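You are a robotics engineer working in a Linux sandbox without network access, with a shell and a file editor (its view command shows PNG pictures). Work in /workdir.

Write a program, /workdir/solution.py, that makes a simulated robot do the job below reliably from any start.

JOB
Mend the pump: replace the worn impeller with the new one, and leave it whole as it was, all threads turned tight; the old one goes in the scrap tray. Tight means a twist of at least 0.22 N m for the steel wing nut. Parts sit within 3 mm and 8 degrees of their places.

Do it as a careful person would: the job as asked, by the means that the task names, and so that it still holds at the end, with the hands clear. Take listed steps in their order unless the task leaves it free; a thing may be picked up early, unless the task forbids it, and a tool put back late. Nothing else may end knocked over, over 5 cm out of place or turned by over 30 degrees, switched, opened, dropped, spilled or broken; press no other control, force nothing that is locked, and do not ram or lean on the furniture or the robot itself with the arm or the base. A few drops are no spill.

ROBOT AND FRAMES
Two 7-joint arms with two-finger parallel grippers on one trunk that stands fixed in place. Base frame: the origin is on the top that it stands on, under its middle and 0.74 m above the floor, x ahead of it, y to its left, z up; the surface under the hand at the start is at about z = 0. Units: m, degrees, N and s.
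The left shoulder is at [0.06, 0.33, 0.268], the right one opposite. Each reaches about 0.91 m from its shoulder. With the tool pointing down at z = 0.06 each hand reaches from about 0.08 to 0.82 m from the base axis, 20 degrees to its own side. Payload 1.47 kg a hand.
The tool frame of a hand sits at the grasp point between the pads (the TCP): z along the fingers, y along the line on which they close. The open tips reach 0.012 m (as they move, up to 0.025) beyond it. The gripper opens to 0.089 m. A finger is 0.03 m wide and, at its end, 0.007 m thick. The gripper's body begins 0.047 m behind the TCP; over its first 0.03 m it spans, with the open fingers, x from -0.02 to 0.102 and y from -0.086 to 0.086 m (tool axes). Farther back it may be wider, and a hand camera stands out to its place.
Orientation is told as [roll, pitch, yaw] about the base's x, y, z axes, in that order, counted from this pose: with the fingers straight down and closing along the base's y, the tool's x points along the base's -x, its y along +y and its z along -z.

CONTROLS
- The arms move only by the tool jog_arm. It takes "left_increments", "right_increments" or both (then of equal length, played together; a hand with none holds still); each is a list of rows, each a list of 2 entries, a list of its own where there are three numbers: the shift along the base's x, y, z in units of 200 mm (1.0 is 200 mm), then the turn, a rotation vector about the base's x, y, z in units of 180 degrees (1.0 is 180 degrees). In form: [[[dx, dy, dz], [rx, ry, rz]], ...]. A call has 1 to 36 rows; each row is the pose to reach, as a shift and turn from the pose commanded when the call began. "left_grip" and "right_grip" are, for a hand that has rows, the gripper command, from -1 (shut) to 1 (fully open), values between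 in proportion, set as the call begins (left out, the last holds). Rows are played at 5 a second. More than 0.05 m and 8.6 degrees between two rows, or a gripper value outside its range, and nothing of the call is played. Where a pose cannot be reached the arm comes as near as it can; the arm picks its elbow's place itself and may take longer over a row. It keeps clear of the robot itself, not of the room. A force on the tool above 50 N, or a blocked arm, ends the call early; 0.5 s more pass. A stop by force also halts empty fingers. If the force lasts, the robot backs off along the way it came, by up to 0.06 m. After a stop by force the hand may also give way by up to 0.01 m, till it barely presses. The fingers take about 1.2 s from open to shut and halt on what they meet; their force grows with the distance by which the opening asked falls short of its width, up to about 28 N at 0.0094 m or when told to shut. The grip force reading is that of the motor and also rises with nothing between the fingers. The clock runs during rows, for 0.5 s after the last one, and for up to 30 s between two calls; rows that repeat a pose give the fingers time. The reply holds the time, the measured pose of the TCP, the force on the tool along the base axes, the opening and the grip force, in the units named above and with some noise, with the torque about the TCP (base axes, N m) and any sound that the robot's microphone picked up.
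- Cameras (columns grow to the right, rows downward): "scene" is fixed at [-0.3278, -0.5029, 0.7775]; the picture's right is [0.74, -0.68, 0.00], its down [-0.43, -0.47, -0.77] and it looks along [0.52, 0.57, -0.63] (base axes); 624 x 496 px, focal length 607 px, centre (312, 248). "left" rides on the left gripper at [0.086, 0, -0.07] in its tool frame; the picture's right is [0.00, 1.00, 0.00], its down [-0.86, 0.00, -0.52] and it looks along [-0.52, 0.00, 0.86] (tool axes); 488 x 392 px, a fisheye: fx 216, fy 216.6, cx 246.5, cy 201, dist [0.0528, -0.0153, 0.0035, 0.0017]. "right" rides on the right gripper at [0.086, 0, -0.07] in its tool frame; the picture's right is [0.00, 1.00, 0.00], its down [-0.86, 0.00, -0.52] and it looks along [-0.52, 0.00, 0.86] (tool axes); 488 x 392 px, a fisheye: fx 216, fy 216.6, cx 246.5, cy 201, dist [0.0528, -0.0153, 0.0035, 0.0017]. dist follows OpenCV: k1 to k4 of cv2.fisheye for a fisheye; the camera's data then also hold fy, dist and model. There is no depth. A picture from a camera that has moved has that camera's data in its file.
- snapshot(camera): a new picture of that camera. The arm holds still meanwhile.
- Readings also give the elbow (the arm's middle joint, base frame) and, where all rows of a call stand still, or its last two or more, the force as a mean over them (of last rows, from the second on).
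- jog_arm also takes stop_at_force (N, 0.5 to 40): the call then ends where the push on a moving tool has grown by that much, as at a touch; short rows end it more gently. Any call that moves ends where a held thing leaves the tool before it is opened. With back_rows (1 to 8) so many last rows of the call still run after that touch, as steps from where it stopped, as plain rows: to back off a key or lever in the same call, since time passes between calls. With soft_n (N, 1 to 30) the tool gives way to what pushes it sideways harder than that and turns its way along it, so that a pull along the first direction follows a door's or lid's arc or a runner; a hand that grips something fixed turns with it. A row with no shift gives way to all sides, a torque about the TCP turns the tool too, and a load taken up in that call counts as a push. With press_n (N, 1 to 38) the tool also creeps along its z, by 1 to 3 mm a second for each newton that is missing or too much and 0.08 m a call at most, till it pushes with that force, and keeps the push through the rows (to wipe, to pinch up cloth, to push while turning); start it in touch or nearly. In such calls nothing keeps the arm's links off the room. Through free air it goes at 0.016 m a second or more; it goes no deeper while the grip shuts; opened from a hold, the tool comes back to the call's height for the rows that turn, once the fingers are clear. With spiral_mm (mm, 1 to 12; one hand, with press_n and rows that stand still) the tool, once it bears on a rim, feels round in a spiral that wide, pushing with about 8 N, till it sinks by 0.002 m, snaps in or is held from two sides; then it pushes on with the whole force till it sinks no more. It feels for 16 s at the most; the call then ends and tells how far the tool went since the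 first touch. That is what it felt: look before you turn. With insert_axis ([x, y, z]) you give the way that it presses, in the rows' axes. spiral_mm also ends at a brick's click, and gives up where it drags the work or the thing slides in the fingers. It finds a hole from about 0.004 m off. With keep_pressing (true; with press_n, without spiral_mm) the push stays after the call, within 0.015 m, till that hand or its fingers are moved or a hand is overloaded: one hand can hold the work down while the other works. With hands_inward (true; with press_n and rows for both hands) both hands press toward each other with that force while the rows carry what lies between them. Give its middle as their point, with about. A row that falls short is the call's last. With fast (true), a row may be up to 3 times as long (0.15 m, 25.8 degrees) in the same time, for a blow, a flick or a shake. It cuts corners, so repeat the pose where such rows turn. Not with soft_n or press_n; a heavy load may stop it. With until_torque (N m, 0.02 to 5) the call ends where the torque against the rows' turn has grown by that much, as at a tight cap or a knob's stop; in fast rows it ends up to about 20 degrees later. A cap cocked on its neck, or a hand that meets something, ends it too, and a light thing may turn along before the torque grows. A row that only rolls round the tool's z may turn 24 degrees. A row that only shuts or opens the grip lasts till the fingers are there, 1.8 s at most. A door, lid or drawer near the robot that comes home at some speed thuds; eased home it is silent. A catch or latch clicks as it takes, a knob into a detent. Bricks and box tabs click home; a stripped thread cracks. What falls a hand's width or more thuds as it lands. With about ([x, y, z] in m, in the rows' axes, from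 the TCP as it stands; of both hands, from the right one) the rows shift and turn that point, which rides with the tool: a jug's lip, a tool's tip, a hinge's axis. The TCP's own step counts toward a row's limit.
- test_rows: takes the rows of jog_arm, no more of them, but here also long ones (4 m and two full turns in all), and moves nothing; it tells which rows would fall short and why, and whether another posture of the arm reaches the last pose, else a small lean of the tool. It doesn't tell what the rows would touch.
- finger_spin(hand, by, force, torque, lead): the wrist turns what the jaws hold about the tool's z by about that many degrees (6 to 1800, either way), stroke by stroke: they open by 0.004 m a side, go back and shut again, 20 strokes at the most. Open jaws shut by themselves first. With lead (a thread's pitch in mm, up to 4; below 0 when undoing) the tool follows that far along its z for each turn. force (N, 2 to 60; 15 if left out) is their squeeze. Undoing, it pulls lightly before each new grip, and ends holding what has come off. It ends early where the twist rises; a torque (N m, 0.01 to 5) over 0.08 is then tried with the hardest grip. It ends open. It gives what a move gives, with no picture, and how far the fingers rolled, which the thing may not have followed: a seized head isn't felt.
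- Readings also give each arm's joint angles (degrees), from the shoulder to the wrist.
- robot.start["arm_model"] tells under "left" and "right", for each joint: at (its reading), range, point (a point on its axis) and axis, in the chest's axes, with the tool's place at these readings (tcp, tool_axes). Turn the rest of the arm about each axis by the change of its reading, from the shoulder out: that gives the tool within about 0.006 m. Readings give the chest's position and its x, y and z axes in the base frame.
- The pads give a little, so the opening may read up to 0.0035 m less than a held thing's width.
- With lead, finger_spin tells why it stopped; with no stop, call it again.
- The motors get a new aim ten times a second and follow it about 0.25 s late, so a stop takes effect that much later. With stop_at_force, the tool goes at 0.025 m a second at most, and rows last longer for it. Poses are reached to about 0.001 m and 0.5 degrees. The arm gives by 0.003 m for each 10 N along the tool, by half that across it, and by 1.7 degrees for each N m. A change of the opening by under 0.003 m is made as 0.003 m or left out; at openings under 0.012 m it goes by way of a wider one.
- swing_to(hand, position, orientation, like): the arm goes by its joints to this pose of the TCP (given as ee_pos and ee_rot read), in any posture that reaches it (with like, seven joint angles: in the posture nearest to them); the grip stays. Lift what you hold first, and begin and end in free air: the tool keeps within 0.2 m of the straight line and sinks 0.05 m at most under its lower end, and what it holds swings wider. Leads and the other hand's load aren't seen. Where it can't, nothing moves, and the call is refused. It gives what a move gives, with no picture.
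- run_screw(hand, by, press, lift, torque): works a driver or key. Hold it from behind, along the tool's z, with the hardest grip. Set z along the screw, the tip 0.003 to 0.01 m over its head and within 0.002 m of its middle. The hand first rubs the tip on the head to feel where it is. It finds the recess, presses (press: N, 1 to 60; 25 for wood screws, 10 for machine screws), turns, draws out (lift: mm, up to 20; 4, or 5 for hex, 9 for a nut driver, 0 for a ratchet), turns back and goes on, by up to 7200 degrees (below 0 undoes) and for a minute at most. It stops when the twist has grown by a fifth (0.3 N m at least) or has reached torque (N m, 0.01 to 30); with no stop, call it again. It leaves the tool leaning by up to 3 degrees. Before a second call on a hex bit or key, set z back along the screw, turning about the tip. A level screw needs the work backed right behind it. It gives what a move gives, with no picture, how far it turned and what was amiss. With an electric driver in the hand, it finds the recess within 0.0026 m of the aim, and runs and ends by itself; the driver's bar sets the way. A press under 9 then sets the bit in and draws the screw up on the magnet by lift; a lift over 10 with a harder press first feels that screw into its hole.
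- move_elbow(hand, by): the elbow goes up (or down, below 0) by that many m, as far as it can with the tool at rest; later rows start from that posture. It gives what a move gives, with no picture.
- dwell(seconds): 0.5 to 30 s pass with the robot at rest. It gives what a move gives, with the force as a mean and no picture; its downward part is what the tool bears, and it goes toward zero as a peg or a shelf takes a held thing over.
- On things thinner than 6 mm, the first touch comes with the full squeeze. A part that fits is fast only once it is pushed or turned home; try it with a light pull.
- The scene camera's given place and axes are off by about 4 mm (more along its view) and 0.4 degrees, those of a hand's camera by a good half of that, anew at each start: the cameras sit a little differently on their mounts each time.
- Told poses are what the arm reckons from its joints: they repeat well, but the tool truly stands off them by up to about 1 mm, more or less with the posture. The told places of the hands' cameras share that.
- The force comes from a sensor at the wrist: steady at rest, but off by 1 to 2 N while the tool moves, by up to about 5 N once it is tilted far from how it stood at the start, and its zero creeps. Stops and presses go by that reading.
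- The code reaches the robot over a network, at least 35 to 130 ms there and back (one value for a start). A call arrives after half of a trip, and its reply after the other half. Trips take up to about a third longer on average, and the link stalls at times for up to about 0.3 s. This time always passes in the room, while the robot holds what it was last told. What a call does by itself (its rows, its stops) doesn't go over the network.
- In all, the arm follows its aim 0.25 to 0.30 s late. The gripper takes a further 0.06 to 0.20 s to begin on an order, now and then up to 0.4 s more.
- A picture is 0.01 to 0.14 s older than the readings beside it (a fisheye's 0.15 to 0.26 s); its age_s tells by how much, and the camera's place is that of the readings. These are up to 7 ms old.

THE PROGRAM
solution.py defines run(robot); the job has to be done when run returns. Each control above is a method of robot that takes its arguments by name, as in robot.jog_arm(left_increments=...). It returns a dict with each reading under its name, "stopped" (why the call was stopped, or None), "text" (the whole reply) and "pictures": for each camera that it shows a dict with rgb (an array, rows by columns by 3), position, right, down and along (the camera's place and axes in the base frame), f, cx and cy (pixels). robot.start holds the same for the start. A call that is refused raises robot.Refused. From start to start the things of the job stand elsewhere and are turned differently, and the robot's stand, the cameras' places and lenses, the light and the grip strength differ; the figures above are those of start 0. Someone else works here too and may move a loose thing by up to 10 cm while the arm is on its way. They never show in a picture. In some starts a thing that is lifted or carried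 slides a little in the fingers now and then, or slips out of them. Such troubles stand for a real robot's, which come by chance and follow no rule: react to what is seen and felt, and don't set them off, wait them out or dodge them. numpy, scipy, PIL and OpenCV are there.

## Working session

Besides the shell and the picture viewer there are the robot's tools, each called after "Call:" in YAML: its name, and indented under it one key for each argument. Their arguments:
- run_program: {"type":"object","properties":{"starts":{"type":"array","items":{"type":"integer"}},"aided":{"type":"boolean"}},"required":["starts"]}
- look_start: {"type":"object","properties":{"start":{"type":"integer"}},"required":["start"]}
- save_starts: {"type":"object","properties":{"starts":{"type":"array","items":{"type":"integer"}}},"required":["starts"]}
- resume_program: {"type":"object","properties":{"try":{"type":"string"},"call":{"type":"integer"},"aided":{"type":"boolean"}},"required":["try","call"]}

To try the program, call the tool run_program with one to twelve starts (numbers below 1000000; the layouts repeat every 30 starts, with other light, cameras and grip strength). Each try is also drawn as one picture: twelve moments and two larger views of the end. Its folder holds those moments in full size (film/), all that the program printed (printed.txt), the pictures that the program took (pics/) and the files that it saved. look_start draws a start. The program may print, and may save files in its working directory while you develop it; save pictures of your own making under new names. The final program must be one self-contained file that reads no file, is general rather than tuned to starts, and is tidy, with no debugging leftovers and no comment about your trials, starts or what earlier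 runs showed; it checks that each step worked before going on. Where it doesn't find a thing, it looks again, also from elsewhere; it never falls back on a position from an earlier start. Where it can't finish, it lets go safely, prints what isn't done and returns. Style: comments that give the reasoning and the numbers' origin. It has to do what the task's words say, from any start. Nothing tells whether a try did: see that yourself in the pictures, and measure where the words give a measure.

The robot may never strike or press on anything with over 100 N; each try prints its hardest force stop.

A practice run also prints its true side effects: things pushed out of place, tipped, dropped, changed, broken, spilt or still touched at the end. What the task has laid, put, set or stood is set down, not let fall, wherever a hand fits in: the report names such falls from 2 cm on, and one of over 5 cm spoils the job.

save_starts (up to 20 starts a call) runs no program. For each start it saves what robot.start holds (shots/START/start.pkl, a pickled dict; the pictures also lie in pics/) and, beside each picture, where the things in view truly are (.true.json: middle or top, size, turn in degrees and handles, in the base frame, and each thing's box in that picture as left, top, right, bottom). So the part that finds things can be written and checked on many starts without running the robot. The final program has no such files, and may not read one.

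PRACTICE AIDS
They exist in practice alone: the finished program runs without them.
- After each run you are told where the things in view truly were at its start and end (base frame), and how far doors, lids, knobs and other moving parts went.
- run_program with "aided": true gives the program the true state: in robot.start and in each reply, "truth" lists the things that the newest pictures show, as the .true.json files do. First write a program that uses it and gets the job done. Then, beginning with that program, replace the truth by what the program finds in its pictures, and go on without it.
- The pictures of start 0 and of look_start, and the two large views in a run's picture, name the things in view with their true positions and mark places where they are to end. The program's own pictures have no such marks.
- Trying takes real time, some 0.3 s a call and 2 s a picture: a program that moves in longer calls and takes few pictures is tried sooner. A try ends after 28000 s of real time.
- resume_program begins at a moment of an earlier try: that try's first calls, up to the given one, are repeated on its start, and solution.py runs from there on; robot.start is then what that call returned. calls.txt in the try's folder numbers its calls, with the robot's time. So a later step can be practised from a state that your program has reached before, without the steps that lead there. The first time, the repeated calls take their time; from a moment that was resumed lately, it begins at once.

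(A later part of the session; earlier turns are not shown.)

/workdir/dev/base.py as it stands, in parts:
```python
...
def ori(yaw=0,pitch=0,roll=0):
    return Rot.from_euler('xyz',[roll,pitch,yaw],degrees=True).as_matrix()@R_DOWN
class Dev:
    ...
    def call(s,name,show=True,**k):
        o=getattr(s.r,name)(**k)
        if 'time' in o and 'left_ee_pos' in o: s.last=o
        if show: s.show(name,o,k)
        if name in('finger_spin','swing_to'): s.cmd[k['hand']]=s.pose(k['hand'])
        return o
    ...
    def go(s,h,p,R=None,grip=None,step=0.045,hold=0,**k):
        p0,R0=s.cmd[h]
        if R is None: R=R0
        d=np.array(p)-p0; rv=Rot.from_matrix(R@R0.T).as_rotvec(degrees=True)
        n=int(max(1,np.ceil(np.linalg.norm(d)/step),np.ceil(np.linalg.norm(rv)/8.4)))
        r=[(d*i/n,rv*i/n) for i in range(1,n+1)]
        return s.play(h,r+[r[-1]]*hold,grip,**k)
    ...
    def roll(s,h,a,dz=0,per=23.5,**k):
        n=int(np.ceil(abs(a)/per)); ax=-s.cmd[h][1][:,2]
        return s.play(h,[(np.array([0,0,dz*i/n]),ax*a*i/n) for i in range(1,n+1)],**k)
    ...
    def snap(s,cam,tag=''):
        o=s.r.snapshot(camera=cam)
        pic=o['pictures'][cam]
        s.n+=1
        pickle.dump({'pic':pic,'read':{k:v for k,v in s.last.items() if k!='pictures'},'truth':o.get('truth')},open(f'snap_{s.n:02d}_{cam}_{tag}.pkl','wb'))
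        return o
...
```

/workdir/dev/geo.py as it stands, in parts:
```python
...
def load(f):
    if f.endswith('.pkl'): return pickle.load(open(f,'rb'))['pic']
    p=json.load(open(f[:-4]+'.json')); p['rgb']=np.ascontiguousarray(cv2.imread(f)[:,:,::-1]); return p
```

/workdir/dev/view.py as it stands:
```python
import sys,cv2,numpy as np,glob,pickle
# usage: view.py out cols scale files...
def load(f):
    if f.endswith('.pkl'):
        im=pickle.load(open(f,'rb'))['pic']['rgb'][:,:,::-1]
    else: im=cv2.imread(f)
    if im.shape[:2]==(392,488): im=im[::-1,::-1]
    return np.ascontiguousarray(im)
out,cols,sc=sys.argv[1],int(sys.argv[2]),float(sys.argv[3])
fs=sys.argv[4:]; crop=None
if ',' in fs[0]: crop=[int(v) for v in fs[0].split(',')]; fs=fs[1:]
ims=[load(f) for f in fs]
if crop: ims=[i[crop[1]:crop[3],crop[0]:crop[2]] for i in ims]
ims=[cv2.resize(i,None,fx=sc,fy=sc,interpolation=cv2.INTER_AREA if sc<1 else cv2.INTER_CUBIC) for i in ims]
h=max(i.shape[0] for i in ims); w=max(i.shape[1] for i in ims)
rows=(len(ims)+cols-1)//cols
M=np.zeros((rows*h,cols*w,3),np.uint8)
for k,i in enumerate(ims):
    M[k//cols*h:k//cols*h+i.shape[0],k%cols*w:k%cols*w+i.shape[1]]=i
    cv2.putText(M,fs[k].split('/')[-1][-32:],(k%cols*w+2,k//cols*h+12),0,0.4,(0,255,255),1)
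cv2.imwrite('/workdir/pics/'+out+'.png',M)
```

```bash
cd /workdir; cat > dev/lay.py <<'EOF'
import json,glob,numpy as np,pickle
def things(s):
    T={}
    for f in glob.glob(f'shots/{s}/pics/*.true.json'):
        for t in json.load(open(f))['things']:
            if 'centre' in t and 'nut' not in t['name']: T[t['name']]=t
    return T
if __name__=='__main__':
    names=set()
    for s in range(30):
        T=things(s); names|=set(T)
        g=lambda n:(' '.join('%.3f'%v for v in T[n]['centre'][:2])+' %4d'%T[n]['yaw']) if n in T else '-'
        st=pickle.load(open(f'shots/{s}/start.pkl','rb'))
        print(s,'P',g('pump motor'),'| I',g('new impeller'),'| T',g('scrap tray'),'| L',g('pump leaflet'),'|',[(n,g(n)) for n in T if n.split()[0] not in('pump','new','scrap','wear')],st['chest position'][:2])
    print(names)
    m=st['arm_model']['right']; print(m)
EOF
python dev/lay.py
```

```text
0 P 0.175 0.050  -90 | I 0.053 -0.136   57 | T 0.225 -0.113  -96 | L 0.463 0.070  -92 | [] [-0.0001, -0.0001]
1 P 0.175 0.050  -90 | I 0.112 -0.126   46 | T 0.245 -0.156  -94 | L 0.415 0.165  -98 | [] [-0.0001, -0.0001]
2 P 0.175 0.050  -90 | I 0.032 -0.159   25 | T 0.287 -0.186  -81 | L 0.464 0.207 -101 | [] [0.0, -0.0]
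3 P 0.175 0.050  -90 | I 0.098 -0.216 -166 | T 0.245 -0.168  -96 | L 0.479 0.068 -104 | [('slide box', '0.280 -0.460  -94')] [-0.0, -0.0002]
4 P 0.175 0.050  -90 | I 0.086 -0.149   93 | T 0.324 -0.181  -98 | L 0.516 0.079  -91 | [] [-0.0, 0.0002]
5 P 0.175 0.050  -90 | I 0.090 -0.130  -16 | T 0.296 -0.148  104 | L 0.424 0.188 -104 | [] [-0.0001, -0.0]
6 P - | I 0.075 -0.113  -45 | T 0.363 -0.147  -78 | L 0.426 0.208  -97 | [] [0.0001, -0.0001]
7 P 0.175 0.050  -90 | I 0.140 -0.128  -86 | T 0.344 -0.168  -53 | L 0.429 0.170  -83 | [] [-0.0, -0.0002]
8 P 0.175 0.050  -90 | I 0.025 -0.128   94 | T 0.201 -0.137 -101 | L 0.445 0.149  -75 | [] [0.0001, -0.0001]
9 P 0.175 0.000  -90 | I 0.035 -0.194   74 | T - | L 0.431 0.140  -73 | [('slide box', '0.280 -0.510  -94'), ('mailer leaflet', '0.534 -0.760  -90')] [-0.0002, 0.0001]
10 P - | I 0.076 -0.209  -55 | T - | L 0.430 0.201  -82 | [] [-0.0, 0.0001]
11 P 0.175 0.050  -90 | I 0.102 -0.185  -35 | T 0.274 -0.180 -124 | L 0.514 -0.003  -95 | [] [0.0003, 0.0001]
12 P 0.175 0.050  -90 | I 0.062 -0.186 -139 | T 0.216 -0.182  -81 | L 0.476 -0.014  -89 | [] [-0.0, 0.0]
13 P 0.175 0.050  -90 | I 0.010 -0.220   24 | T 0.179 -0.189  -91 | L 0.401 0.137  -82 | [] [-0.0, 0.0]
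14 P 0.175 0.100  -90 | I 0.050 -0.149   -1 | T 0.183 -0.075 -108 | L 0.470 0.088  -76 | [] [-0.0, -0.0]
15 P 0.175 0.050  -90 | I 0.108 -0.153  -16 | T 0.276 -0.145 -125 | L 0.451 0.199  -95 | [] [0.0, 0.0001]
16 P - | I 0.126 -0.126  -13 | T - | L 0.473 0.063  -91 | [] [-0.0001, 0.0001]
17 P 0.175 0.050  -90 | I 0.136 -0.203   20 | T 0.298 -0.190  -66 | L 0.446 0.214  -89 | [('slide box', '0.280 -0.460  -94')] [-0.0001, 0.0]
18 P 0.175 0.050  -90 | I 0.032 -0.115   62 | T - | L 0.446 0.073  -91 | [] [-0.0, -0.0001]
19 P - | I 0.053 -0.215   27 | T 0.251 -0.164  117 | L 0.502 0.128  -83 | [] [-0.0001, 0.0001]
20 P - | I 0.025 -0.197  113 | T - | L 0.413 0.203 -101 | [('slide box', '0.280 -0.460  -94')] [0.0, 0.0003]
21 P 0.175 0.000  -90 | I 0.050 -0.157   57 | T - | L 0.476 0.015  -81 | [] [-0.0, -0.0]Traceback (most recent call last):
  File "/workdir/dev/lay.py", line 14, in <module>
    print(s,'P',g('pump motor'),'| I',g('new impeller'),'| T',g('scrap tray'),'| L',g('pump leaflet'),'|',[(n,g(n)) for n in T if n.split()[0] not in('pump','new','scrap','wear')],st['chest position'][:2])
                                                                                                              ~^^^
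  File "/workdir/dev/lay.py", line 12, in <lambda>
    g=lambda n:(' '.join('%.3f'%v for v in T[n]['centre'][:2])+' %4d'%T[n]['yaw']) if n in T else '-'
                                                                      ~~~~^^^^^^^
KeyError: 'yaw'
```

```bash
cd /workdir; python dev/view.py a 5 0.6 $(for s in 0 1 2 3 4 5 6 7 8 9 10 11 12 13 14 15 16 17 18 19; do echo shots/$s/pics/000_right.png; done)
```

```text
(no output)
```

View /workdir/pics/a.png

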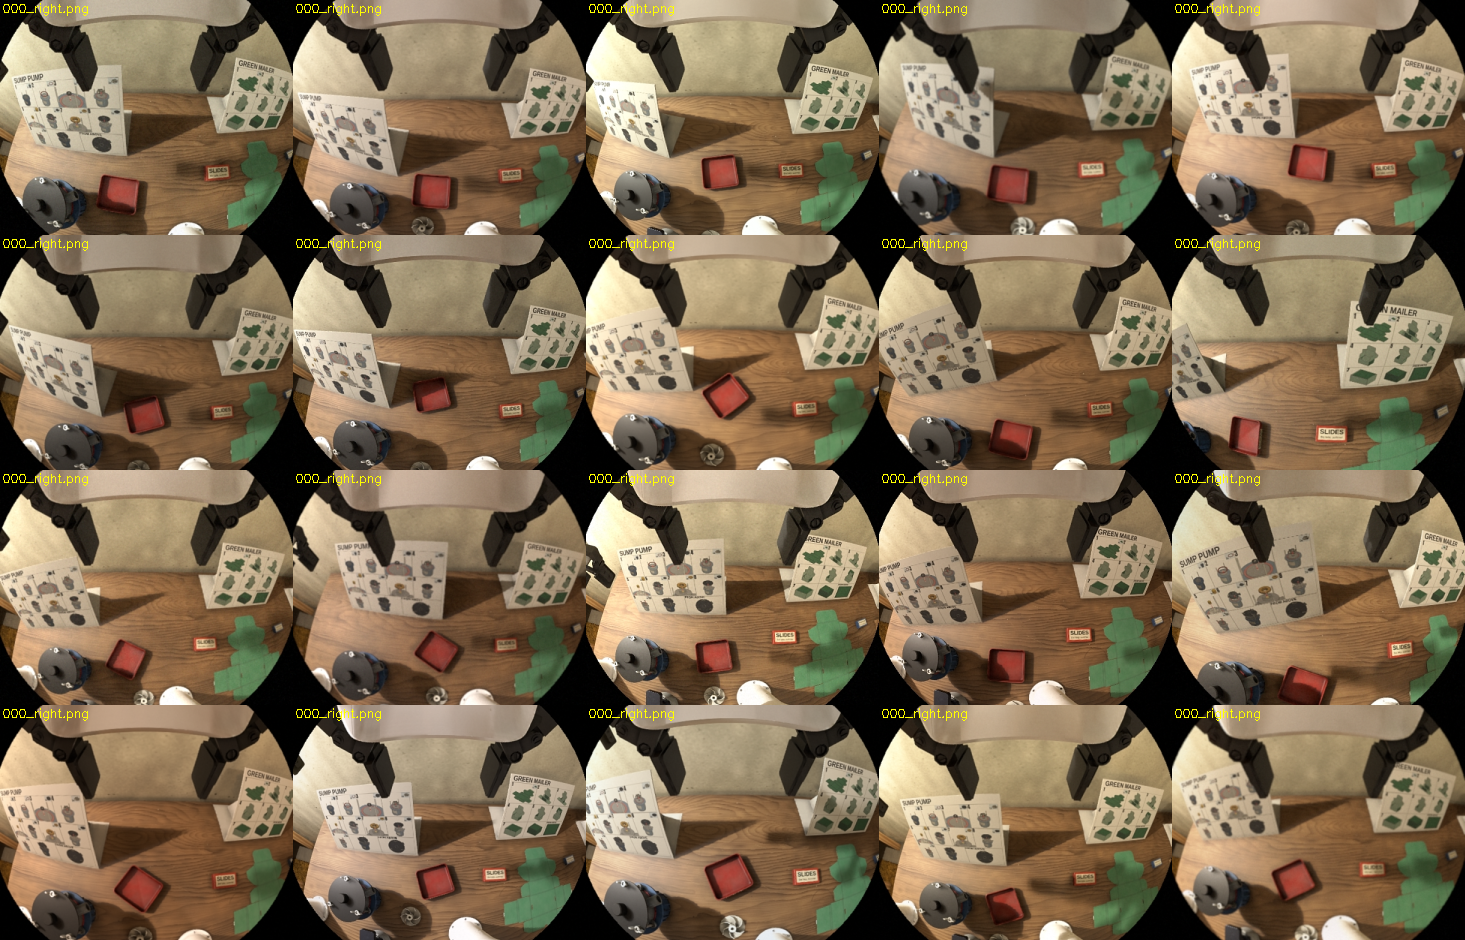

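```bash
cd /workdir; sed -i "s/T\[n\]\['yaw'\])/T[n].get('yaw',0))/" dev/lay.py; python dev/lay.py | tail -10; cat start0/pics/000_right.json; ls runs/015_start0/film; grep -h "" runs/007_start0/printed.txt | cut -c1-220 | head -30
```

```text
22 P 0.175 0.000  -90 | I 0.045 -0.156  -76 | T 0.277 -0.252  -94 | L 0.427 0.071  -74 | [('slide box', '0.280 -0.510  -94'), ('mailer leaflet', '0.534 -0.760  -90'), ('green mailer left lid wing', '0.274 -0.664    0')] [-0.0002, -0.0001]
23 P 0.175 0.050  -90 | I 0.070 -0.192 -102 | T 0.275 -0.130  -66 | L 0.501 0.241  -87 | [] [0.0, 0.0]
24 P 0.175 0.000  -90 | I 0.072 -0.151  155 | T - | L 0.450 0.027  -86 | [('slide box', '0.280 -0.510  -94')] [-0.0001, 0.0]
25 P 0.175 0.050  -90 | I 0.042 -0.161   28 | T 0.301 -0.138 -114 | L 0.509 0.060  -94 | [] [-0.0, -0.0001]
26 P 0.175 0.050  -90 | I 0.028 -0.190  -13 | T 0.218 -0.175  176 | L 0.479 0.019  -99 | [('slide box', '0.280 -0.460  -94')] [0.0, -0.0]
27 P 0.175 0.050  -90 | I 0.034 -0.195 -133 | T - | L 0.470 0.107  -83 | [] [-0.0002, 0.0001]
28 P 0.175 0.050  -90 | I 0.024 -0.136 -161 | T 0.301 -0.199  -57 | L 0.386 0.220  -90 | [] [0.0, 0.0002]
29 P - | I 0.093 -0.123   58 | T - | L 0.437 0.217  -97 | [] [0.0002, 0.0]
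{'new impeller', 'pump leaflet', 'pump strainer', 'pump gasket', 'pump motor', 'slide box', 'green mailer left lid wing', 'scrap tray', 'pump housing', 'mailer leaflet'}
{'at': [70.5, -22.42, -27.92, 97.46, -10.61, 102.36, -137.9], 'range': [[-175.0, 175.0], [-116.0, 118.0], [-175.0, 175.0], [-3.0, 181.0], [-175.0, 175.0], [-95.0, 178.0], [-175.0, 175.0]], 'point': [[0.06, -0.33, 0.0], [0.06, -0.33, 0.0], [0.0227, -0.4353, 0.2709], [0.0602, -0.4031, 0.2886], [0.3057, -0.2002, 0.4363], [0.3057, -0.2002, 0.4363], [0.3622, -0.1493, 0.3393]], 'axis': [[0.0, 0.0, 1.0], [-0.9427, 0.3338, 0.0], [-0.1273, -0.3595, 0.9244], [-0.6885, 0.7029, 0.1786], [0.7245, 0.6552, 0.2141], [-0.6705, 0.7419, -0.0014], [0.0009, -0.001, -1.0]], 'slides': [False, False, False, False, False, False, False], 'tcp': [0.3623, -0.1495, 0.1895], 'tool_axes': [[-1.0, -0.0002, -0.0009], [-0.0002, 1.0, -0.001], [0.0009, -0.001, -1.0]]}
{"position": [0.2518, -0.1971, 0.461], "right": [-0.0011, 1.0, 0.0015], "down": [0.8553, 0.0003, 0.518], "along": [0.518, 0.0018, -0.8553], "f": 216.0, "cx": 246.5, "cy": 201.0, "fy": 216.6, "dist": [0.0528, -0.0153, 0.0035, 0.0017], "model": "fisheye", "age_s": 0.2}00_0s.png
01_13s.png
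02_25s.png
03_37s.png
04_49s.png
05_61s.png
06_68s.png
07_80s.png
08_91s.png
09_103s.png
10_115s.png
11_129s.png
{'stopped': None, 'text': 'every row is in reach', 'every row is in reach': '', 'pictures': {}}
R (0.053, -0.136) -180 right hand would fall short: row 2 (row 2: the arm would meet the robot's body; short by 0.006 m and 0.0 degrees; another posture of the arm reaches the last pose)
R (0.053, -0.136) -90 every row is in reach
R (0.053, -0.136) 0 every row is in reach
R (0.053, -0.136) 90 every row is in reach
R (0.01, -0.22) -180 right hand would fall short: row 1, 2 (row 1: the arm would meet the robot's body; short by 0.016 m and 9.0 degrees; no clear posture reaches the last pose from here)
R (0.01, -0.22) -90 right hand would fall short: row 2 (row 2: the arm would meet the robot's body; short by 0.112 m and 0.0 degrees; no clear posture reaches the last pose from here; it does with the tool turned by [0.0
R (0.01, -0.22) 0 right hand would fall short: row 1, 2 (row 1: the arm would meet the robot's body; short by 0.01 m and 0.0 degrees; no clear posture reaches the last pose from here)
R (0.01, -0.22) 90 right hand would fall short: row 2 (row 2: the arm would meet the robot's body; short by 0.217 m and 0.0 degrees; no clear posture reaches the last pose from here; it does with the tool turned by [-21.
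R (0.098, -0.216) -180 right hand would fall short: row 2 (row 2: the arm would meet the robot's body; short by 0.251 m and 0.0 degrees; no clear posture reaches the last pose from here)
R (0.098, -0.216) -90 right hand would fall short: row 2 (row 2: the arm would meet the robot's body; short by 0.108 m and 0.0 degrees; another posture of the arm reaches the last pose)
R (0.098, -0.216) 0 right hand would fall short: row 2 (row 2: the arm would meet the robot's body; short by 0.242 m and 0.0 degrees; no clear posture reaches the last pose from here)
R (0.098, -0.216) 90 right hand would fall short: row 2 (row 2: the arm would meet the robot's body; short by 0.224 m and 0.0 degrees; no clear posture reaches the last pose from here; it does with the tool turned by [-3
R (0.032, -0.115) -180 every row is in reach
R (0.032, -0.115) -90 right hand would fall short: row 2 (row 2: the arm would meet the robot's body; short by 0.008 m and 0.0 degrees; no clear posture reaches the last pose from here; it does with the tool turned by [0
R (0.032, -0.115) 0 every row is in reach
R (0.032, -0.115) 90 every row is in reach
R (0.14, -0.128) -180 every row is in reach
R (0.14, -0.128) -90 every row is in reach
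R (0.14, -0.128) 0 every row is in reach
R (0.14, -0.128) 90 every row is in reach
R (0.136, -0.203) -180 right hand would fall short: row 2 (row 2: joint 2, 4 at its end (1 is at the shoulder); short by 0.053 m and 0.0 degrees; another posture of the arm reaches the last pose)
R (0.136, -0.203) -90 right hand would fall short: row 2 (row 2: joint 2, 4 at its end (1 is at the shoulder); short by 0.053 m and 0.0 degrees; another posture of the arm reaches the last pose)
R (0.136, -0.203) 0 right hand would fall short: row 2 (row 2: joint 2, 4 at its end (1 is at the shoulder); short by 0.053 m and 0.0 degrees; another posture of the arm reaches the last pose)
R (0.136, -0.203) 90 right hand would fall short: row 2 (row 2: the arm would meet the robot's body; short by 0.185 m and 0.0 degrees; no clear posture reaches the last pose from here; it does with the tool turned by [-1
L (0.053, -0.136) -90 left hand would fall short: row 2 (row 2: joint 1, 7 at its end (1 is at the shoulder); short by 0.177 m and 0.0 degrees; another posture of the arm reaches the last pose)
L (0.053, -0.136) 0 every row is in reach
L (0.053, -0.136) 90 every row is in reach
L (0.053, -0.136) 180 every row is in reach
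L (0.01, -0.22) -90 left hand would fall short: row 2 (row 2: the arm would meet the other arm; short by 0.197 m and 0.0 degrees; no clear posture reaches the last pose from here; it does with the tool turned by [-11.0, 
```

```bash
cd /workdir; python - <<'EOF'
import sys; sys.path.insert(0,'dev')
from lay import things
I=[things(s)['new impeller']['centre'][:2] for s in range(30)]
import numpy as np
I=sorted(I,key=lambda p:np.hypot(p[0]-0.06,p[1]+0.33))
sel=I[:10]+[[0.024,-0.136],[0.032,-0.115],[0.14,-0.128],[0.0,-0.15],[-0.03,-0.2],[0.17,-0.26],[0.18,-0.19],[0.3,-0.3]]
open('dev/e13.py','w').write('''
def run(robot):
    d=Dev(robot)
    d.go('right',[0.36,-0.45,0.38],ori(-60)); d.go('right',[0.15,-0.72,0.38],ori(-130)); print(d.last['right_elbow'])
    d.go('left',[0.2,-0.05,0.3],ori(60),grip=0.036); print(d.last['left_elbow'])
    p0,R0=d.cmd['left']
    for P in %r:
        out=[]
        for yaw in range(0,271,30):
            rv=[0,0,(yaw-60)/180]
            rows=[[list((np.array([*P,z])-p0)/0.2),rv] for z in (0.25,0.0404)]
            t=robot.test_rows(left_increments=rows)['text']
            if 'every row' in t: out.append('%%d:OK'%%yaw)
            else:
                import re
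                out.append('%%d:%%s%%s%%s'%%(yaw,'O' if 'other arm' in t else 'B' if 'body' in t else 'J',re.findall(r'short by ([0-9.]+)',t)[0][1:],'+' if 'another posture' in t else ''))
        print(P,' '.join(out))
    d.snap('left'); d.snap('scene')
'''%sel)
EOF
cat dev/base.py dev/e13.py > solution.py
```

```text
(no output)
```

Call:
run_program:
  starts: [0]
  aided: true

```text
start 0: the program ran to its end; ended at 27 s after 185 calls; force stops 0; side effects: none; picture: runs/016_start0/film.png
truly, at the start (base frame, m): pump gasket middle [0.175, 0.05, 0.101], turned -90.0 degrees; new impeller middle [0.053, -0.136, 0.013], turned 57.0 degrees; pump housing middle [0.184, 0.042, 0.129], turned -90.0 degrees; pump strainer middle [0.175, 0.05, 0.164], turned -90.0 degrees; steel wing nut middle [0.237, 0.05, 0.177], turned -90.0 degrees; steel wing nut middle [0.144, 0.104, 0.177], turned -90.0 degrees; steel wing nut middle [0.144, -0.004, 0.177], turned -90.0 degrees; scrap tray top [0.225, -0.113, 0.004], turned 84.0 degrees; pump leaflet middle [0.463, 0.07, 0.133], turned -92.0 degrees; pump motor middle [0.175, 0.05, 0.088], turned -90.0 degrees; scrap tray middle [0.225, -0.113, 0.014], turned -96.0 degrees
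truly, at the end (base frame, m): pump gasket middle [0.175, 0.05, 0.101], turned -90.0 degrees; new impeller middle [0.053, -0.136, 0.013], turned 57.0 degrees; pump housing middle [0.184, 0.042, 0.129], turned -90.0 degrees; pump strainer middle [0.175, 0.05, 0.164], turned -90.0 degrees; steel wing nut middle [0.237, 0.05, 0.177], turned -90.0 degrees; steel wing nut middle [0.144, 0.104, 0.177], turned -90.0 degrees; steel wing nut middle [0.144, -0.004, 0.177], turned -90.0 degrees; scrap tray top [0.225, -0.113, 0.004], turned 84.0 degrees; pump motor middle [0.175, 0.05, 0.088], turned -90.0 degrees; scrap tray middle [0.225, -0.113, 0.014], turned -96.0 degrees; pump leaflet middle [0.463, 0.07, 0.133], turned -92.0 degrees; green mailer middle [0.108, -0.71, 0.002], turned -90.0 degrees; green mailer back wall middle [0.192, -0.71, 0.002], turned to -0.0 degrees (shut 90.0, open 0.0); green mailer right back ear middle [0.191, -0.813, 0.002], turned to 0.0 degrees (shut 90.0, open 0.0); green mailer right outer wall middle [0.108, -0.826, 0.002], turned to -0.0 degrees (shut 90.0, open 0.0); green mailer left back ear middle [0.191, -0.607, 0.002], turned to 0.0 degrees (shut 90.0, open 0.0)
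truly, parts that move: green mailer left lid wing turns from 90 (shut) to 0 (open) degrees: 0 at the start, 0 to 0 on the way, 0 at the end; green mailer left back ear turns from 90 (shut) to 0 (open) degrees: 0 at the start, 0 to 0 on the way, 0 at the end; green mailer back wall turns from 90 (shut) to 0 (open) degrees: -0 at the start, -0 to -0 on the way, -0 at the end; green mailer right back ear turns from 90 (shut) to 0 (open) degrees: 0 at the start, 0 to 0 on the way, 0 at the end; green mailer right outer wall turns from 90 (shut) to 0 (open) degrees: -0 at the start, -0 to -0 on the way, -0 at the end; green mailer front wall turns from 90 (shut) to 0 (open) degrees: 0 at the start, 0 to 0 on the way, 0 at the end
jog r t 2.4 (2) [0.3597, -0.4507, 0.3802] [0.0, -0.1, -60.1] F [0.2, -0.4, -0.4] T [0.05, 0.03, -0.01] w 0.0888 0.0 J [42, -43, -39, 117, -26, 98, -112]
jog r t 4.8 (5) [0.1494, -0.7198, 0.38] [-0.2, 0.4, -130.2] F [0.1, 0.1, 0.1] T [-0.01, 0.01, 0.01] w 0.0888 0.0 J [15, -46, -56, 103, -38, 103, -91]
[-0.115, -0.4229, 0.49]
jog l t 7.0 (7) [0.1995, -0.0501, 0.2999] [0.0, -0.2, 60.2] F [-0.7, 0.1, 0.7] T [0.0, -0.07, 0.0] w 0.036 0.1 J [44, -15, 22, 119, 5, 74, -55]
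[0.0243, 0.338, 0.5631]
[0.053, -0.215] 0:O.066 30:O.079 60:O.076 90:O.045 120:O.054 150:O.066 180:O.069 210:O.055 240:O.045 270:O.034
[0.098, -0.216] 0:O.044 30:O.05 60:O.026 90:O.023 120:O.037 150:O.041 180:O.031 210:O.207 240:O.009 270:O.017
[0.01, -0.22] 0:O.079 30:O.111 60:O.111 90:O.088 120:O.077 150:O.088 180:O.097 210:O.097 240:O.081 270:O.075
[0.076, -0.209] 0:O.048 30:O.061 60:O.053 90:O.031 120:O.042 150:O.05 180:O.046 210:O.027 240:O.014 270:O.021
[0.034, -0.195] 0:O.047 30:O.079 60:O.079 90:O.055 120:O.046 150:O.059 180:O.065 210:O.06 240:O.042 270:O.031
[0.025, -0.197] 0:O.053 30:O.086 60:O.086 90:O.067 120:O.052 150:O.064 180:O.072 210:O.069 240:O.051 270:O.037
[0.035, -0.194] 0:O.045 30:O.077 60:O.077 90:O.053 120:O.044 150:O.058 180:O.064 210:O.058 240:O.04 270:O.03
[0.07, -0.192] 0:O.024 30:O.054 60:O.053 90:O.02 120:O.031 150:O.042 180:O.041 210:O.021 240:O.009 270:O.011
[0.028, -0.19] 0:O.046 30:O.078 60:O.08 90:O.061 120:O.043 150:O.057 180:O.065 210:O.061 240:O.041 270:O.03
[0.062, -0.186] 0:O.025 30:O.055 60:O.055 90:O.019 120:O.027 150:O.042 180:O.042 210:O.023 240:O.009 270:O.008
[0.024, -0.136] 0:O.011+ 30:O.193+ 60:O.04+ 90:O.037+ 120:O.203+ 150:OK 180:O.011+ 210:O.193+ 240:OK 270:B.031+
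[0.032, -0.115] 0:OK 30:OK 60:O.012+ 90:O.012+ 120:O.168+ 150:OK 180:OK 210:OK 240:OK 270:OK
[0.14, -0.128] 0:OK 30:OK 60:O.16+ 90:OK 120:OK 150:OK 180:OK 210:OK 240:OK 270:OK
[0.0, -0.15] 0:O.035+ 30:O.016+ 60:O.066+ 90:O.063+ 120:O.03+ 150:O.008+ 180:O.038+ 210:O.036+ 240:O.202+ 270:O.206+
[-0.03, -0.2] 0:O.086 30:O.116 60:O.122 90:O.118 120:O.085 150:O.082 180:O.099 210:O.105 240:O.103 270:O.074
[0.17, -0.26] 0:O.007 30:O.21 60:O.208 90:O.209 120:O.204 150:O.021 180:OK 210:OK 240:OK 270:O.21+
[0.18, -0.19] 0:OK 30:O.173+ 60:OK 90:OK 120:OK 150:OK 180:OK 210:OK 240:OK 270:OK
[0.3, -0.3] 0:OK 30:OK 60:OK 90:OK 120:OK 150:OK 180:OK 210:OK 240:OK 270:OK
```

```bash
cd /workdir; python - <<'EOF'
import sys; sys.path.insert(0,'dev')
from lay import things
I=[things(s)['new impeller']['centre'][:2] for s in range(30)]
import numpy as np
I=sorted(I,key=lambda p:np.hypot(p[0]-0.06,p[1]+0.33))
sel=I[:3]+[I[5],I[7],I[10],I[13],I[16]]+[[0.024,-0.136],[0.032,-0.115],[-0.03,-0.2],[0.17,-0.26],[0.179,-0.189]]
open('dev/e13.py','w').write('''
import re
def run(robot):
    d=Dev(robot)
    d.go('left',[0.3,0.5,0.38],show=False)
    d.go('right',[0.2,-0.12,0.26],ori(-120),grip=0.036); d.call('move_elbow',hand='right',by=0.2);print(d.last['right_elbow'])
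    p0,R0=d.cmd['right']
    for P in %r:
        print(P)
        for lean in (0,12,22,32):
            out=[]
            for az in (0,30,60,90,120):
                yaw=az-180
                ax=np.array([-np.sin(np.radians(az)),np.cos(np.radians(az)),0])
                R=Rot.from_rotvec(ax*lean,degrees=True).as_matrix()@ori(yaw)
                rv=list(Rot.from_matrix(R@R0.T).as_rotvec(degrees=True)/180)
                G=np.array([*P,0.022])-0.025*R[:,2]
                rows=[[list((q-p0)/0.2),rv] for q in (G-0.12*R[:,2],G)]
                t=robot.test_rows(right_increments=rows)['text']
                if 'every row' in t: out.append('OK    ')
                else: out.append('%%s%%-4s%%s'%%('O' if 'other arm' in t else 'B' if 'body' in t else 'J',re.findall(r'short by ([0-9.]+)',t)[0][1:],'+' if 'another posture' in t else ' '))
            print('  ',lean,' '.join(out))
'''%sel)
EOF
cat dev/base.py dev/e13.py > solution.py
```

```text
(no output)
```

Call:
run_program:
  starts: [0]
  aided: true

```text
start 0: the program ran to its end; ended at 36 s after 263 calls; force stops 0; side effects: none; picture: runs/017_start0/film.png
truly, at the start (base frame, m): pump gasket middle [0.175, 0.05, 0.101], turned -90.0 degrees; new impeller middle [0.053, -0.136, 0.013], turned 57.0 degrees; pump housing middle [0.184, 0.042, 0.129], turned -90.0 degrees; pump strainer middle [0.175, 0.05, 0.164], turned -90.0 degrees; steel wing nut middle [0.237, 0.05, 0.177], turned -90.0 degrees; steel wing nut middle [0.144, 0.104, 0.177], turned -90.0 degrees; steel wing nut middle [0.144, -0.004, 0.177], turned -90.0 degrees; scrap tray top [0.225, -0.113, 0.004], turned 84.0 degrees; pump leaflet middle [0.463, 0.07, 0.133], turned -92.0 degrees; pump motor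 middle [0.175, 0.05, 0.088], turned -90.0 degrees; scrap tray middle [0.225, -0.113, 0.014], turned -96.0 degrees
truly, at the end (base frame, m): pump gasket middle [0.175, 0.05, 0.101], turned -90.0 degrees; new impeller middle [0.053, -0.136, 0.013], turned 57.0 degrees; pump housing middle [0.184, 0.042, 0.129], turned -90.0 degrees; pump strainer middle [0.175, 0.05, 0.164], turned -90.0 degrees; steel wing nut middle [0.237, 0.05, 0.177], turned -90.0 degrees; steel wing nut middle [0.144, 0.104, 0.177], turned -90.0 degrees; steel wing nut middle [0.144, -0.004, 0.177], turned -90.0 degrees; scrap tray top [0.225, -0.113, 0.004], turned 84.0 degrees; scrap tray middle [0.225, -0.113, 0.014], turned -96.0 degrees; pump motor middle [0.175, 0.05, 0.088], turned -90.0 degrees; pump leaflet middle [0.463, 0.07, 0.133], turned -92.0 degrees; slide box middle [0.28, -0.46, 0.01], turned -94.0 degrees
1, 0.0, 0.1] T [0.0, -0.02, 0.0] w 0.036 0.2 J [40, -47, 12, 149, 9, 77, -13]
   TEXT ['right hand out of reach, approached as far as the arm can: row 1']
[-0.085, -0.4379, 0.505]
[0.053, -0.215]
   0 B.029  B.009  B.102  B.031  B.014 
   12 B.018  J.031  OK     OK     OK    
   22 B.085  OK     OK     OK     OK    
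   32 B.043  OK     OK     OK     B.024+
[0.098, -0.216]
   0 B.016  J.074+ B.011+ B.096+ J.074+
   12 J.035  OK     OK     OK     OK    
   22 B.006  OK     OK     OK     OK    
   32 OK     OK     OK     OK     OK    
[0.01, -0.22]
   0 B.043  B.031  B.099+ B.099  B.008 
   12 B.033  B.11   J.011+ OK     OK    
   22 B.025  B.011  OK     OK     OK    
   32 B.007  B.01   OK     B.005+ B.058+
[0.025, -0.197]
   0 J.056  J.056+ J.056+ J.056+ J.056+
   12 B.012  J.013+ OK     OK     OK    
   22 J.046  OK     OK     OK     OK    
   32 B.016  OK     OK     B.056+ B.061+
[0.07, -0.192]
   0 B.1  + J.055+ J.055+ J.055+ J.054+
   12 J.031+ OK     OK     OK     OK    
   22 OK     OK     OK     OK     OK    
   32 OK     OK     OK     OK     B.031+
[0.136, -0.203]
   0 J.041+ J.041+ J.041+ J.041+ J.041+
   12 OK     OK     OK     OK     OK    
   22 OK     OK     OK     OK     OK    
   32 OK     OK     OK     OK     OK    
[0.032, -0.159]
   0 B.006+ B.006  B.006  B.006+ OK    
   12 B.011+ OK     OK     OK     OK    
   22 OK     OK     OK     B.035  B.041+
   32 OK     OK     OK     B.068  B.054 
[0.072, -0.151]
   0 B.005+ OK     OK     OK     OK    
   12 OK     OK     OK     OK     OK    
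   22 OK     OK     OK     OK     B.016 
   32 OK     OK     OK     OK     B.025 
[0.024, -0.136]
   0 OK     OK     OK     OK     OK    
   12 OK     OK     OK     B.019  B.032+
   22 OK     OK     OK     B.056  B.046 
   32 OK     OK     OK     B.018  B.053 
[0.032, -0.115]
   0 OK     OK     OK     OK     B.059 
   12 OK     OK     OK     B.015  B.026 
   22 OK     OK     OK     B.037  B.033 
   32 OK     OK     OK     B.027  B.058 
[-0.03, -0.2]
   0 J.021+ J.021+ J.021+ J.021+ J.021+
   12 J.081+ J.02 + OK     OK     OK    
   22 B.018  OK     OK     B.025+ OK    
   32 B.005  OK     OK     B.037  B.1  +
[0.17, -0.26]
   0 J.062+ J.062+ B.094+ J.062+ B.006 
   12 OK     OK     OK     OK     J.035 
   22 OK     OK     OK     OK     B.009 
   32 OK     OK     OK     OK     B.004 
[0.179, -0.189]
   0 OK     OK     OK     OK     OK    
   12 OK     OK     OK     OK     OK    
   22 OK     OK     OK     OK     OK    
   32 OK     OK     OK     OK     OK
```

```bash
cd /workdir; head -22 runs/017_start0/printed.txt
```

```text
jog r t 6.4 (9) [0.2003, -0.1204, 0.2596] [0.2, -0.2, -120.0] F [-0.1, -0.1, 0.0] T [0.02, 0.0, 0.0] w 0.036 0.0 J [40, -47, 12, 149, 8, 77, -13]
mov r t 7.3 (10) [0.2005, -0.1205, 0.2599] [0.1, -0.1, -119.8] F [-0.1, 0.0, 0.1] T [0.0, -0.02, 0.0] w 0.036 0.2 J [40, -47, 12, 149, 9, 77, -13]
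   TEXT ['right hand out of reach, approached as far as the arm can: row 1']
[-0.085, -0.4379, 0.505]
[0.053, -0.215]
   0 B.029  B.009  B.102  B.031  B.014 
   12 B.018  J.031  OK     OK     OK    
   22 B.085  OK     OK     OK     OK    
   32 B.043  OK     OK     OK     B.024+
[0.098, -0.216]
   0 B.016  J.074+ B.011+ B.096+ J.074+
   12 J.035  OK     OK     OK     OK    
   22 B.006  OK     OK     OK     OK    
   32 OK     OK     OK     OK     OK    
[0.01, -0.22]
   0 B.043  B.031  B.099+ B.099  B.008 
   12 B.033  B.11   J.011+ OK     OK    
   22 B.025  B.011  OK     OK     OK    
   32 B.007  B.01   OK     B.005+ B.058+
[0.025, -0.197]
   0 J.056  J.056+ J.056+ J.056+ J.056+
   12 B.012  J.013+ OK     OK     OK    
```

```bash
cd /workdir; python - <<'EOF'
import pickle,glob
for f in sorted(glob.glob('runs/011_start0/snap_1[5-9]*.pkl')+glob.glob('runs/011_start0/snap_2*.pkl'))+sorted(glob.glob('runs/013_start0/snap*.pkl')):
    s=pickle.load(open(f,'rb'))
    t=[(t['name'][:9],t['centre'],t['tilt'],t['foot_top_z']) for t in s['truth'] if t['name'] in('pump strainer',)]
    print(f[5:],s['read']['right_ee_pos'],t)
EOF
python dev/view.py a 3 1 runs/013_start0/snap_{01,05,06,08,15,21}*.pkl
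```

```text
011_start0/snap_15_right_over.pkl [0.1748, 0.0501, 0.2298] [('pump stra', [0.175, 0.05, 0.197], 0, [0.172, 0.222])]
011_start0/snap_16_right_in.pkl [0.1751, 0.05, 0.1973] [('pump stra', [0.175, 0.051, 0.164], 0, [0.139, 0.189])]
011_start0/snap_17_right_held.pkl [0.3302, -0.2423, 0.2697] [('pump stra', [0.175, 0.051, 0.164], 0, [0.139, 0.189])]
011_start0/snap_18_right_over.pkl [0.2369, 0.0501, 0.2098] [('pump stra', [0.175, 0.051, 0.164], 0, [0.139, 0.189])]
011_start0/snap_19_right_nut.pkl [0.2372, 0.0495, 0.2011] [('pump stra', [0.176, 0.051, 0.164], 0, [0.139, 0.189])]
011_start0/snap_20_right_nut.pkl [0.2364, 0.0495, 0.2008] [('pump stra', [0.176, 0.051, 0.164], 0, [0.139, 0.189])]
011_start0/snap_21_right_nut.pkl [0.2363, 0.05, 0.2006] [('pump stra', [0.176, 0.051, 0.164], 0, [0.139, 0.189])]
011_start0/snap_22_right_nut.pkl [0.2369, 0.0501, 0.1997] [('pump stra', [0.176, 0.051, 0.164], 0, [0.139, 0.189])]
013_start0/snap_01_right_nut.pkl [0.2365, 0.0496, 0.1967] [('pump stra', [0.176, 0.051, 0.164], 0, [0.139, 0.189])]
013_start0/snap_02_right_nut.pkl [0.2365, 0.0498, 0.1954] [('pump stra', [0.176, 0.051, 0.164], 0, [0.139, 0.189])]
013_start0/snap_03_right_nut.pkl [0.2368, 0.0496, 0.1946] [('pump stra', [0.176, 0.051, 0.164], 0, [0.139, 0.189])]
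013_start0/snap_04_right_nut.pkl [0.2366, 0.0496, 0.1935] [('pump stra', [0.176, 0.051, 0.164], 0, [0.139, 0.189])]
013_start0/snap_05_right_nut.pkl [0.2364, 0.0496, 0.1924] [('pump stra', [0.174, 0.05, 0.164], 0, [0.139, 0.189])]
013_start0/snap_06_right_nut.pkl [0.2366, 0.0499, 0.1931] [('pump stra', [0.175, 0.05, 0.165], 2, [0.138, 0.193])]
013_start0/snap_07_right_nut.pkl [0.2365, 0.0499, 0.1931] [('pump stra', [0.175, 0.05, 0.165], 2, [0.138, 0.193])]
013_start0/snap_08_right_nut.pkl [0.2366, 0.05, 0.1931] [('pump stra', [0.175, 0.05, 0.165], 2, [0.138, 0.193])]
013_start0/snap_09_right_nut.pkl [0.2366, 0.05, 0.1931] [('pump stra', [0.175, 0.05, 0.165], 2, [0.138, 0.193])]
013_start0/snap_10_right_nut.pkl [0.2366, 0.0499, 0.1931] [('pump stra', [0.175, 0.05, 0.166], 2, [0.138, 0.193])]
013_start0/snap_11_right_nut.pkl [0.2367, 0.05, 0.1932] [('pump stra', [0.175, 0.05, 0.166], 2, [0.138, 0.193])]
013_start0/snap_12_right_nut.pkl [0.2367, 0.05, 0.1931] [('pump stra', [0.175, 0.05, 0.166], 2, [0.138, 0.194])]
013_start0/snap_13_right_nut.pkl [0.2367, 0.0501, 0.1932] [('pump stra', [0.175, 0.05, 0.166], 2, [0.138, 0.194])]
013_start0/snap_14_right_nut.pkl [0.2367, 0.0501, 0.1932] [('pump stra', [0.175, 0.05, 0.166], 3, [0.138, 0.195])]
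013_start0/snap_15_right_nut.pkl [0.2368, 0.0501, 0.1932] [('pump stra', [0.175, 0.05, 0.166], 3, [0.138, 0.195])]
013_start0/snap_16_right_nut.pkl [0.2367, 0.0501, 0.1932] [('pump stra', [0.175, 0.05, 0.166], 3, [0.138, 0.195])]
013_start0/snap_17_right_nut.pkl [0.2368, 0.0501, 0.1932] [('pump stra', [0.176, 0.05, 0.167], 3, [0.138, 0.196])]
013_start0/snap_18_right_nut.pkl [0.2368, 0.0501, 0.1932] [('pump stra', [0.176, 0.05, 0.167], 4, [0.138, 0.196])]
013_start0/snap_19_right_nut.pkl [0.2368, 0.0501, 0.1931] [('pump stra', [0.176, 0.05, 0.168], 4, [0.137, 0.198])]
013_start0/snap_20_right_nut.pkl [0.2369, 0.0501, 0.1931] [('pump stra', [0.176, 0.05, 0.168], 4, [0.137, 0.198])]
013_start0/snap_21_right_nut.pkl [0.2369, 0.0501, 0.1931] [('pump stra', [0.176, 0.05, 0.168], 4, [0.137, 0.198])]
```

View /workdir/pics/a.png

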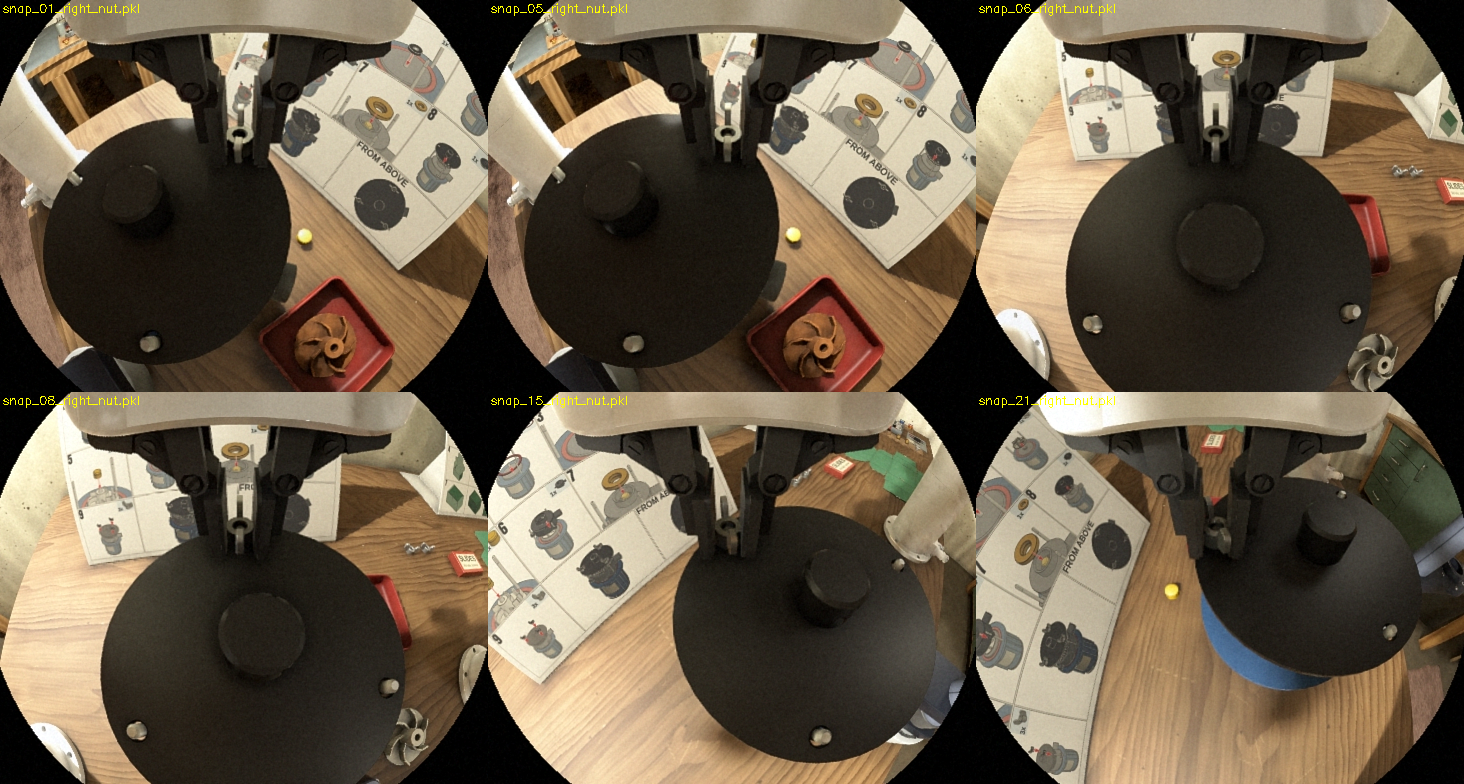

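```bash
cd /workdir; cat > dev/e14.py <<'EOF'
def run(robot):
    d=Dev(robot); H='right'
    seen={}
    def snap(tag):
        o=d.snap(H,tag)
        for t in o['truth']:
            if 'centre' in t: seen[t['name']]=t
    d.go('left',[0.3,0.5,0.38],show=False)
    d.go(H,[0.42,-0.33,0.33],ori(-90),show=False); d.roll(H,-90,show=False); snap('A')
    d.go(H,[0.2,-0.12,0.33],ori(-125),show=False); snap('B')
    d.go(H,[0.19,0.03,0.33],ori(-110),show=False); snap('C')
    C=seen['pump strainer']['centre'][:2]
    d.go(H,[*C,0.33],ori(-20),show=False); snap('P1')
    d.go(H,[*C,0.27],show=False); snap('P2')
    d.roll(H,-90,show=False); snap('P3')
    d.roll(H,-90,show=False); snap('P4')
    d.go(H,[*C,0.33],show=False); snap('P5')
    print(d.last['right_joint angles'],d.last['right_elbow'])
    T=seen['scrap tray']['centre'][:2]
    d.go(H,[0.2,-0.12,0.3],ori(-110),show=False)
    I=seen['new impeller']['centre'][:2]
    R=ori(-105,-12)
    G=np.array([*I,0.022])-0.025*R[:,2]
    d.go(H,G-0.2*R[:,2],R,show=False); snap('I1')
    pickle.dump(seen,open('seen.pkl','wb'))
EOF
cat dev/base.py dev/e14.py > solution.py
```

```text
(no output)
```

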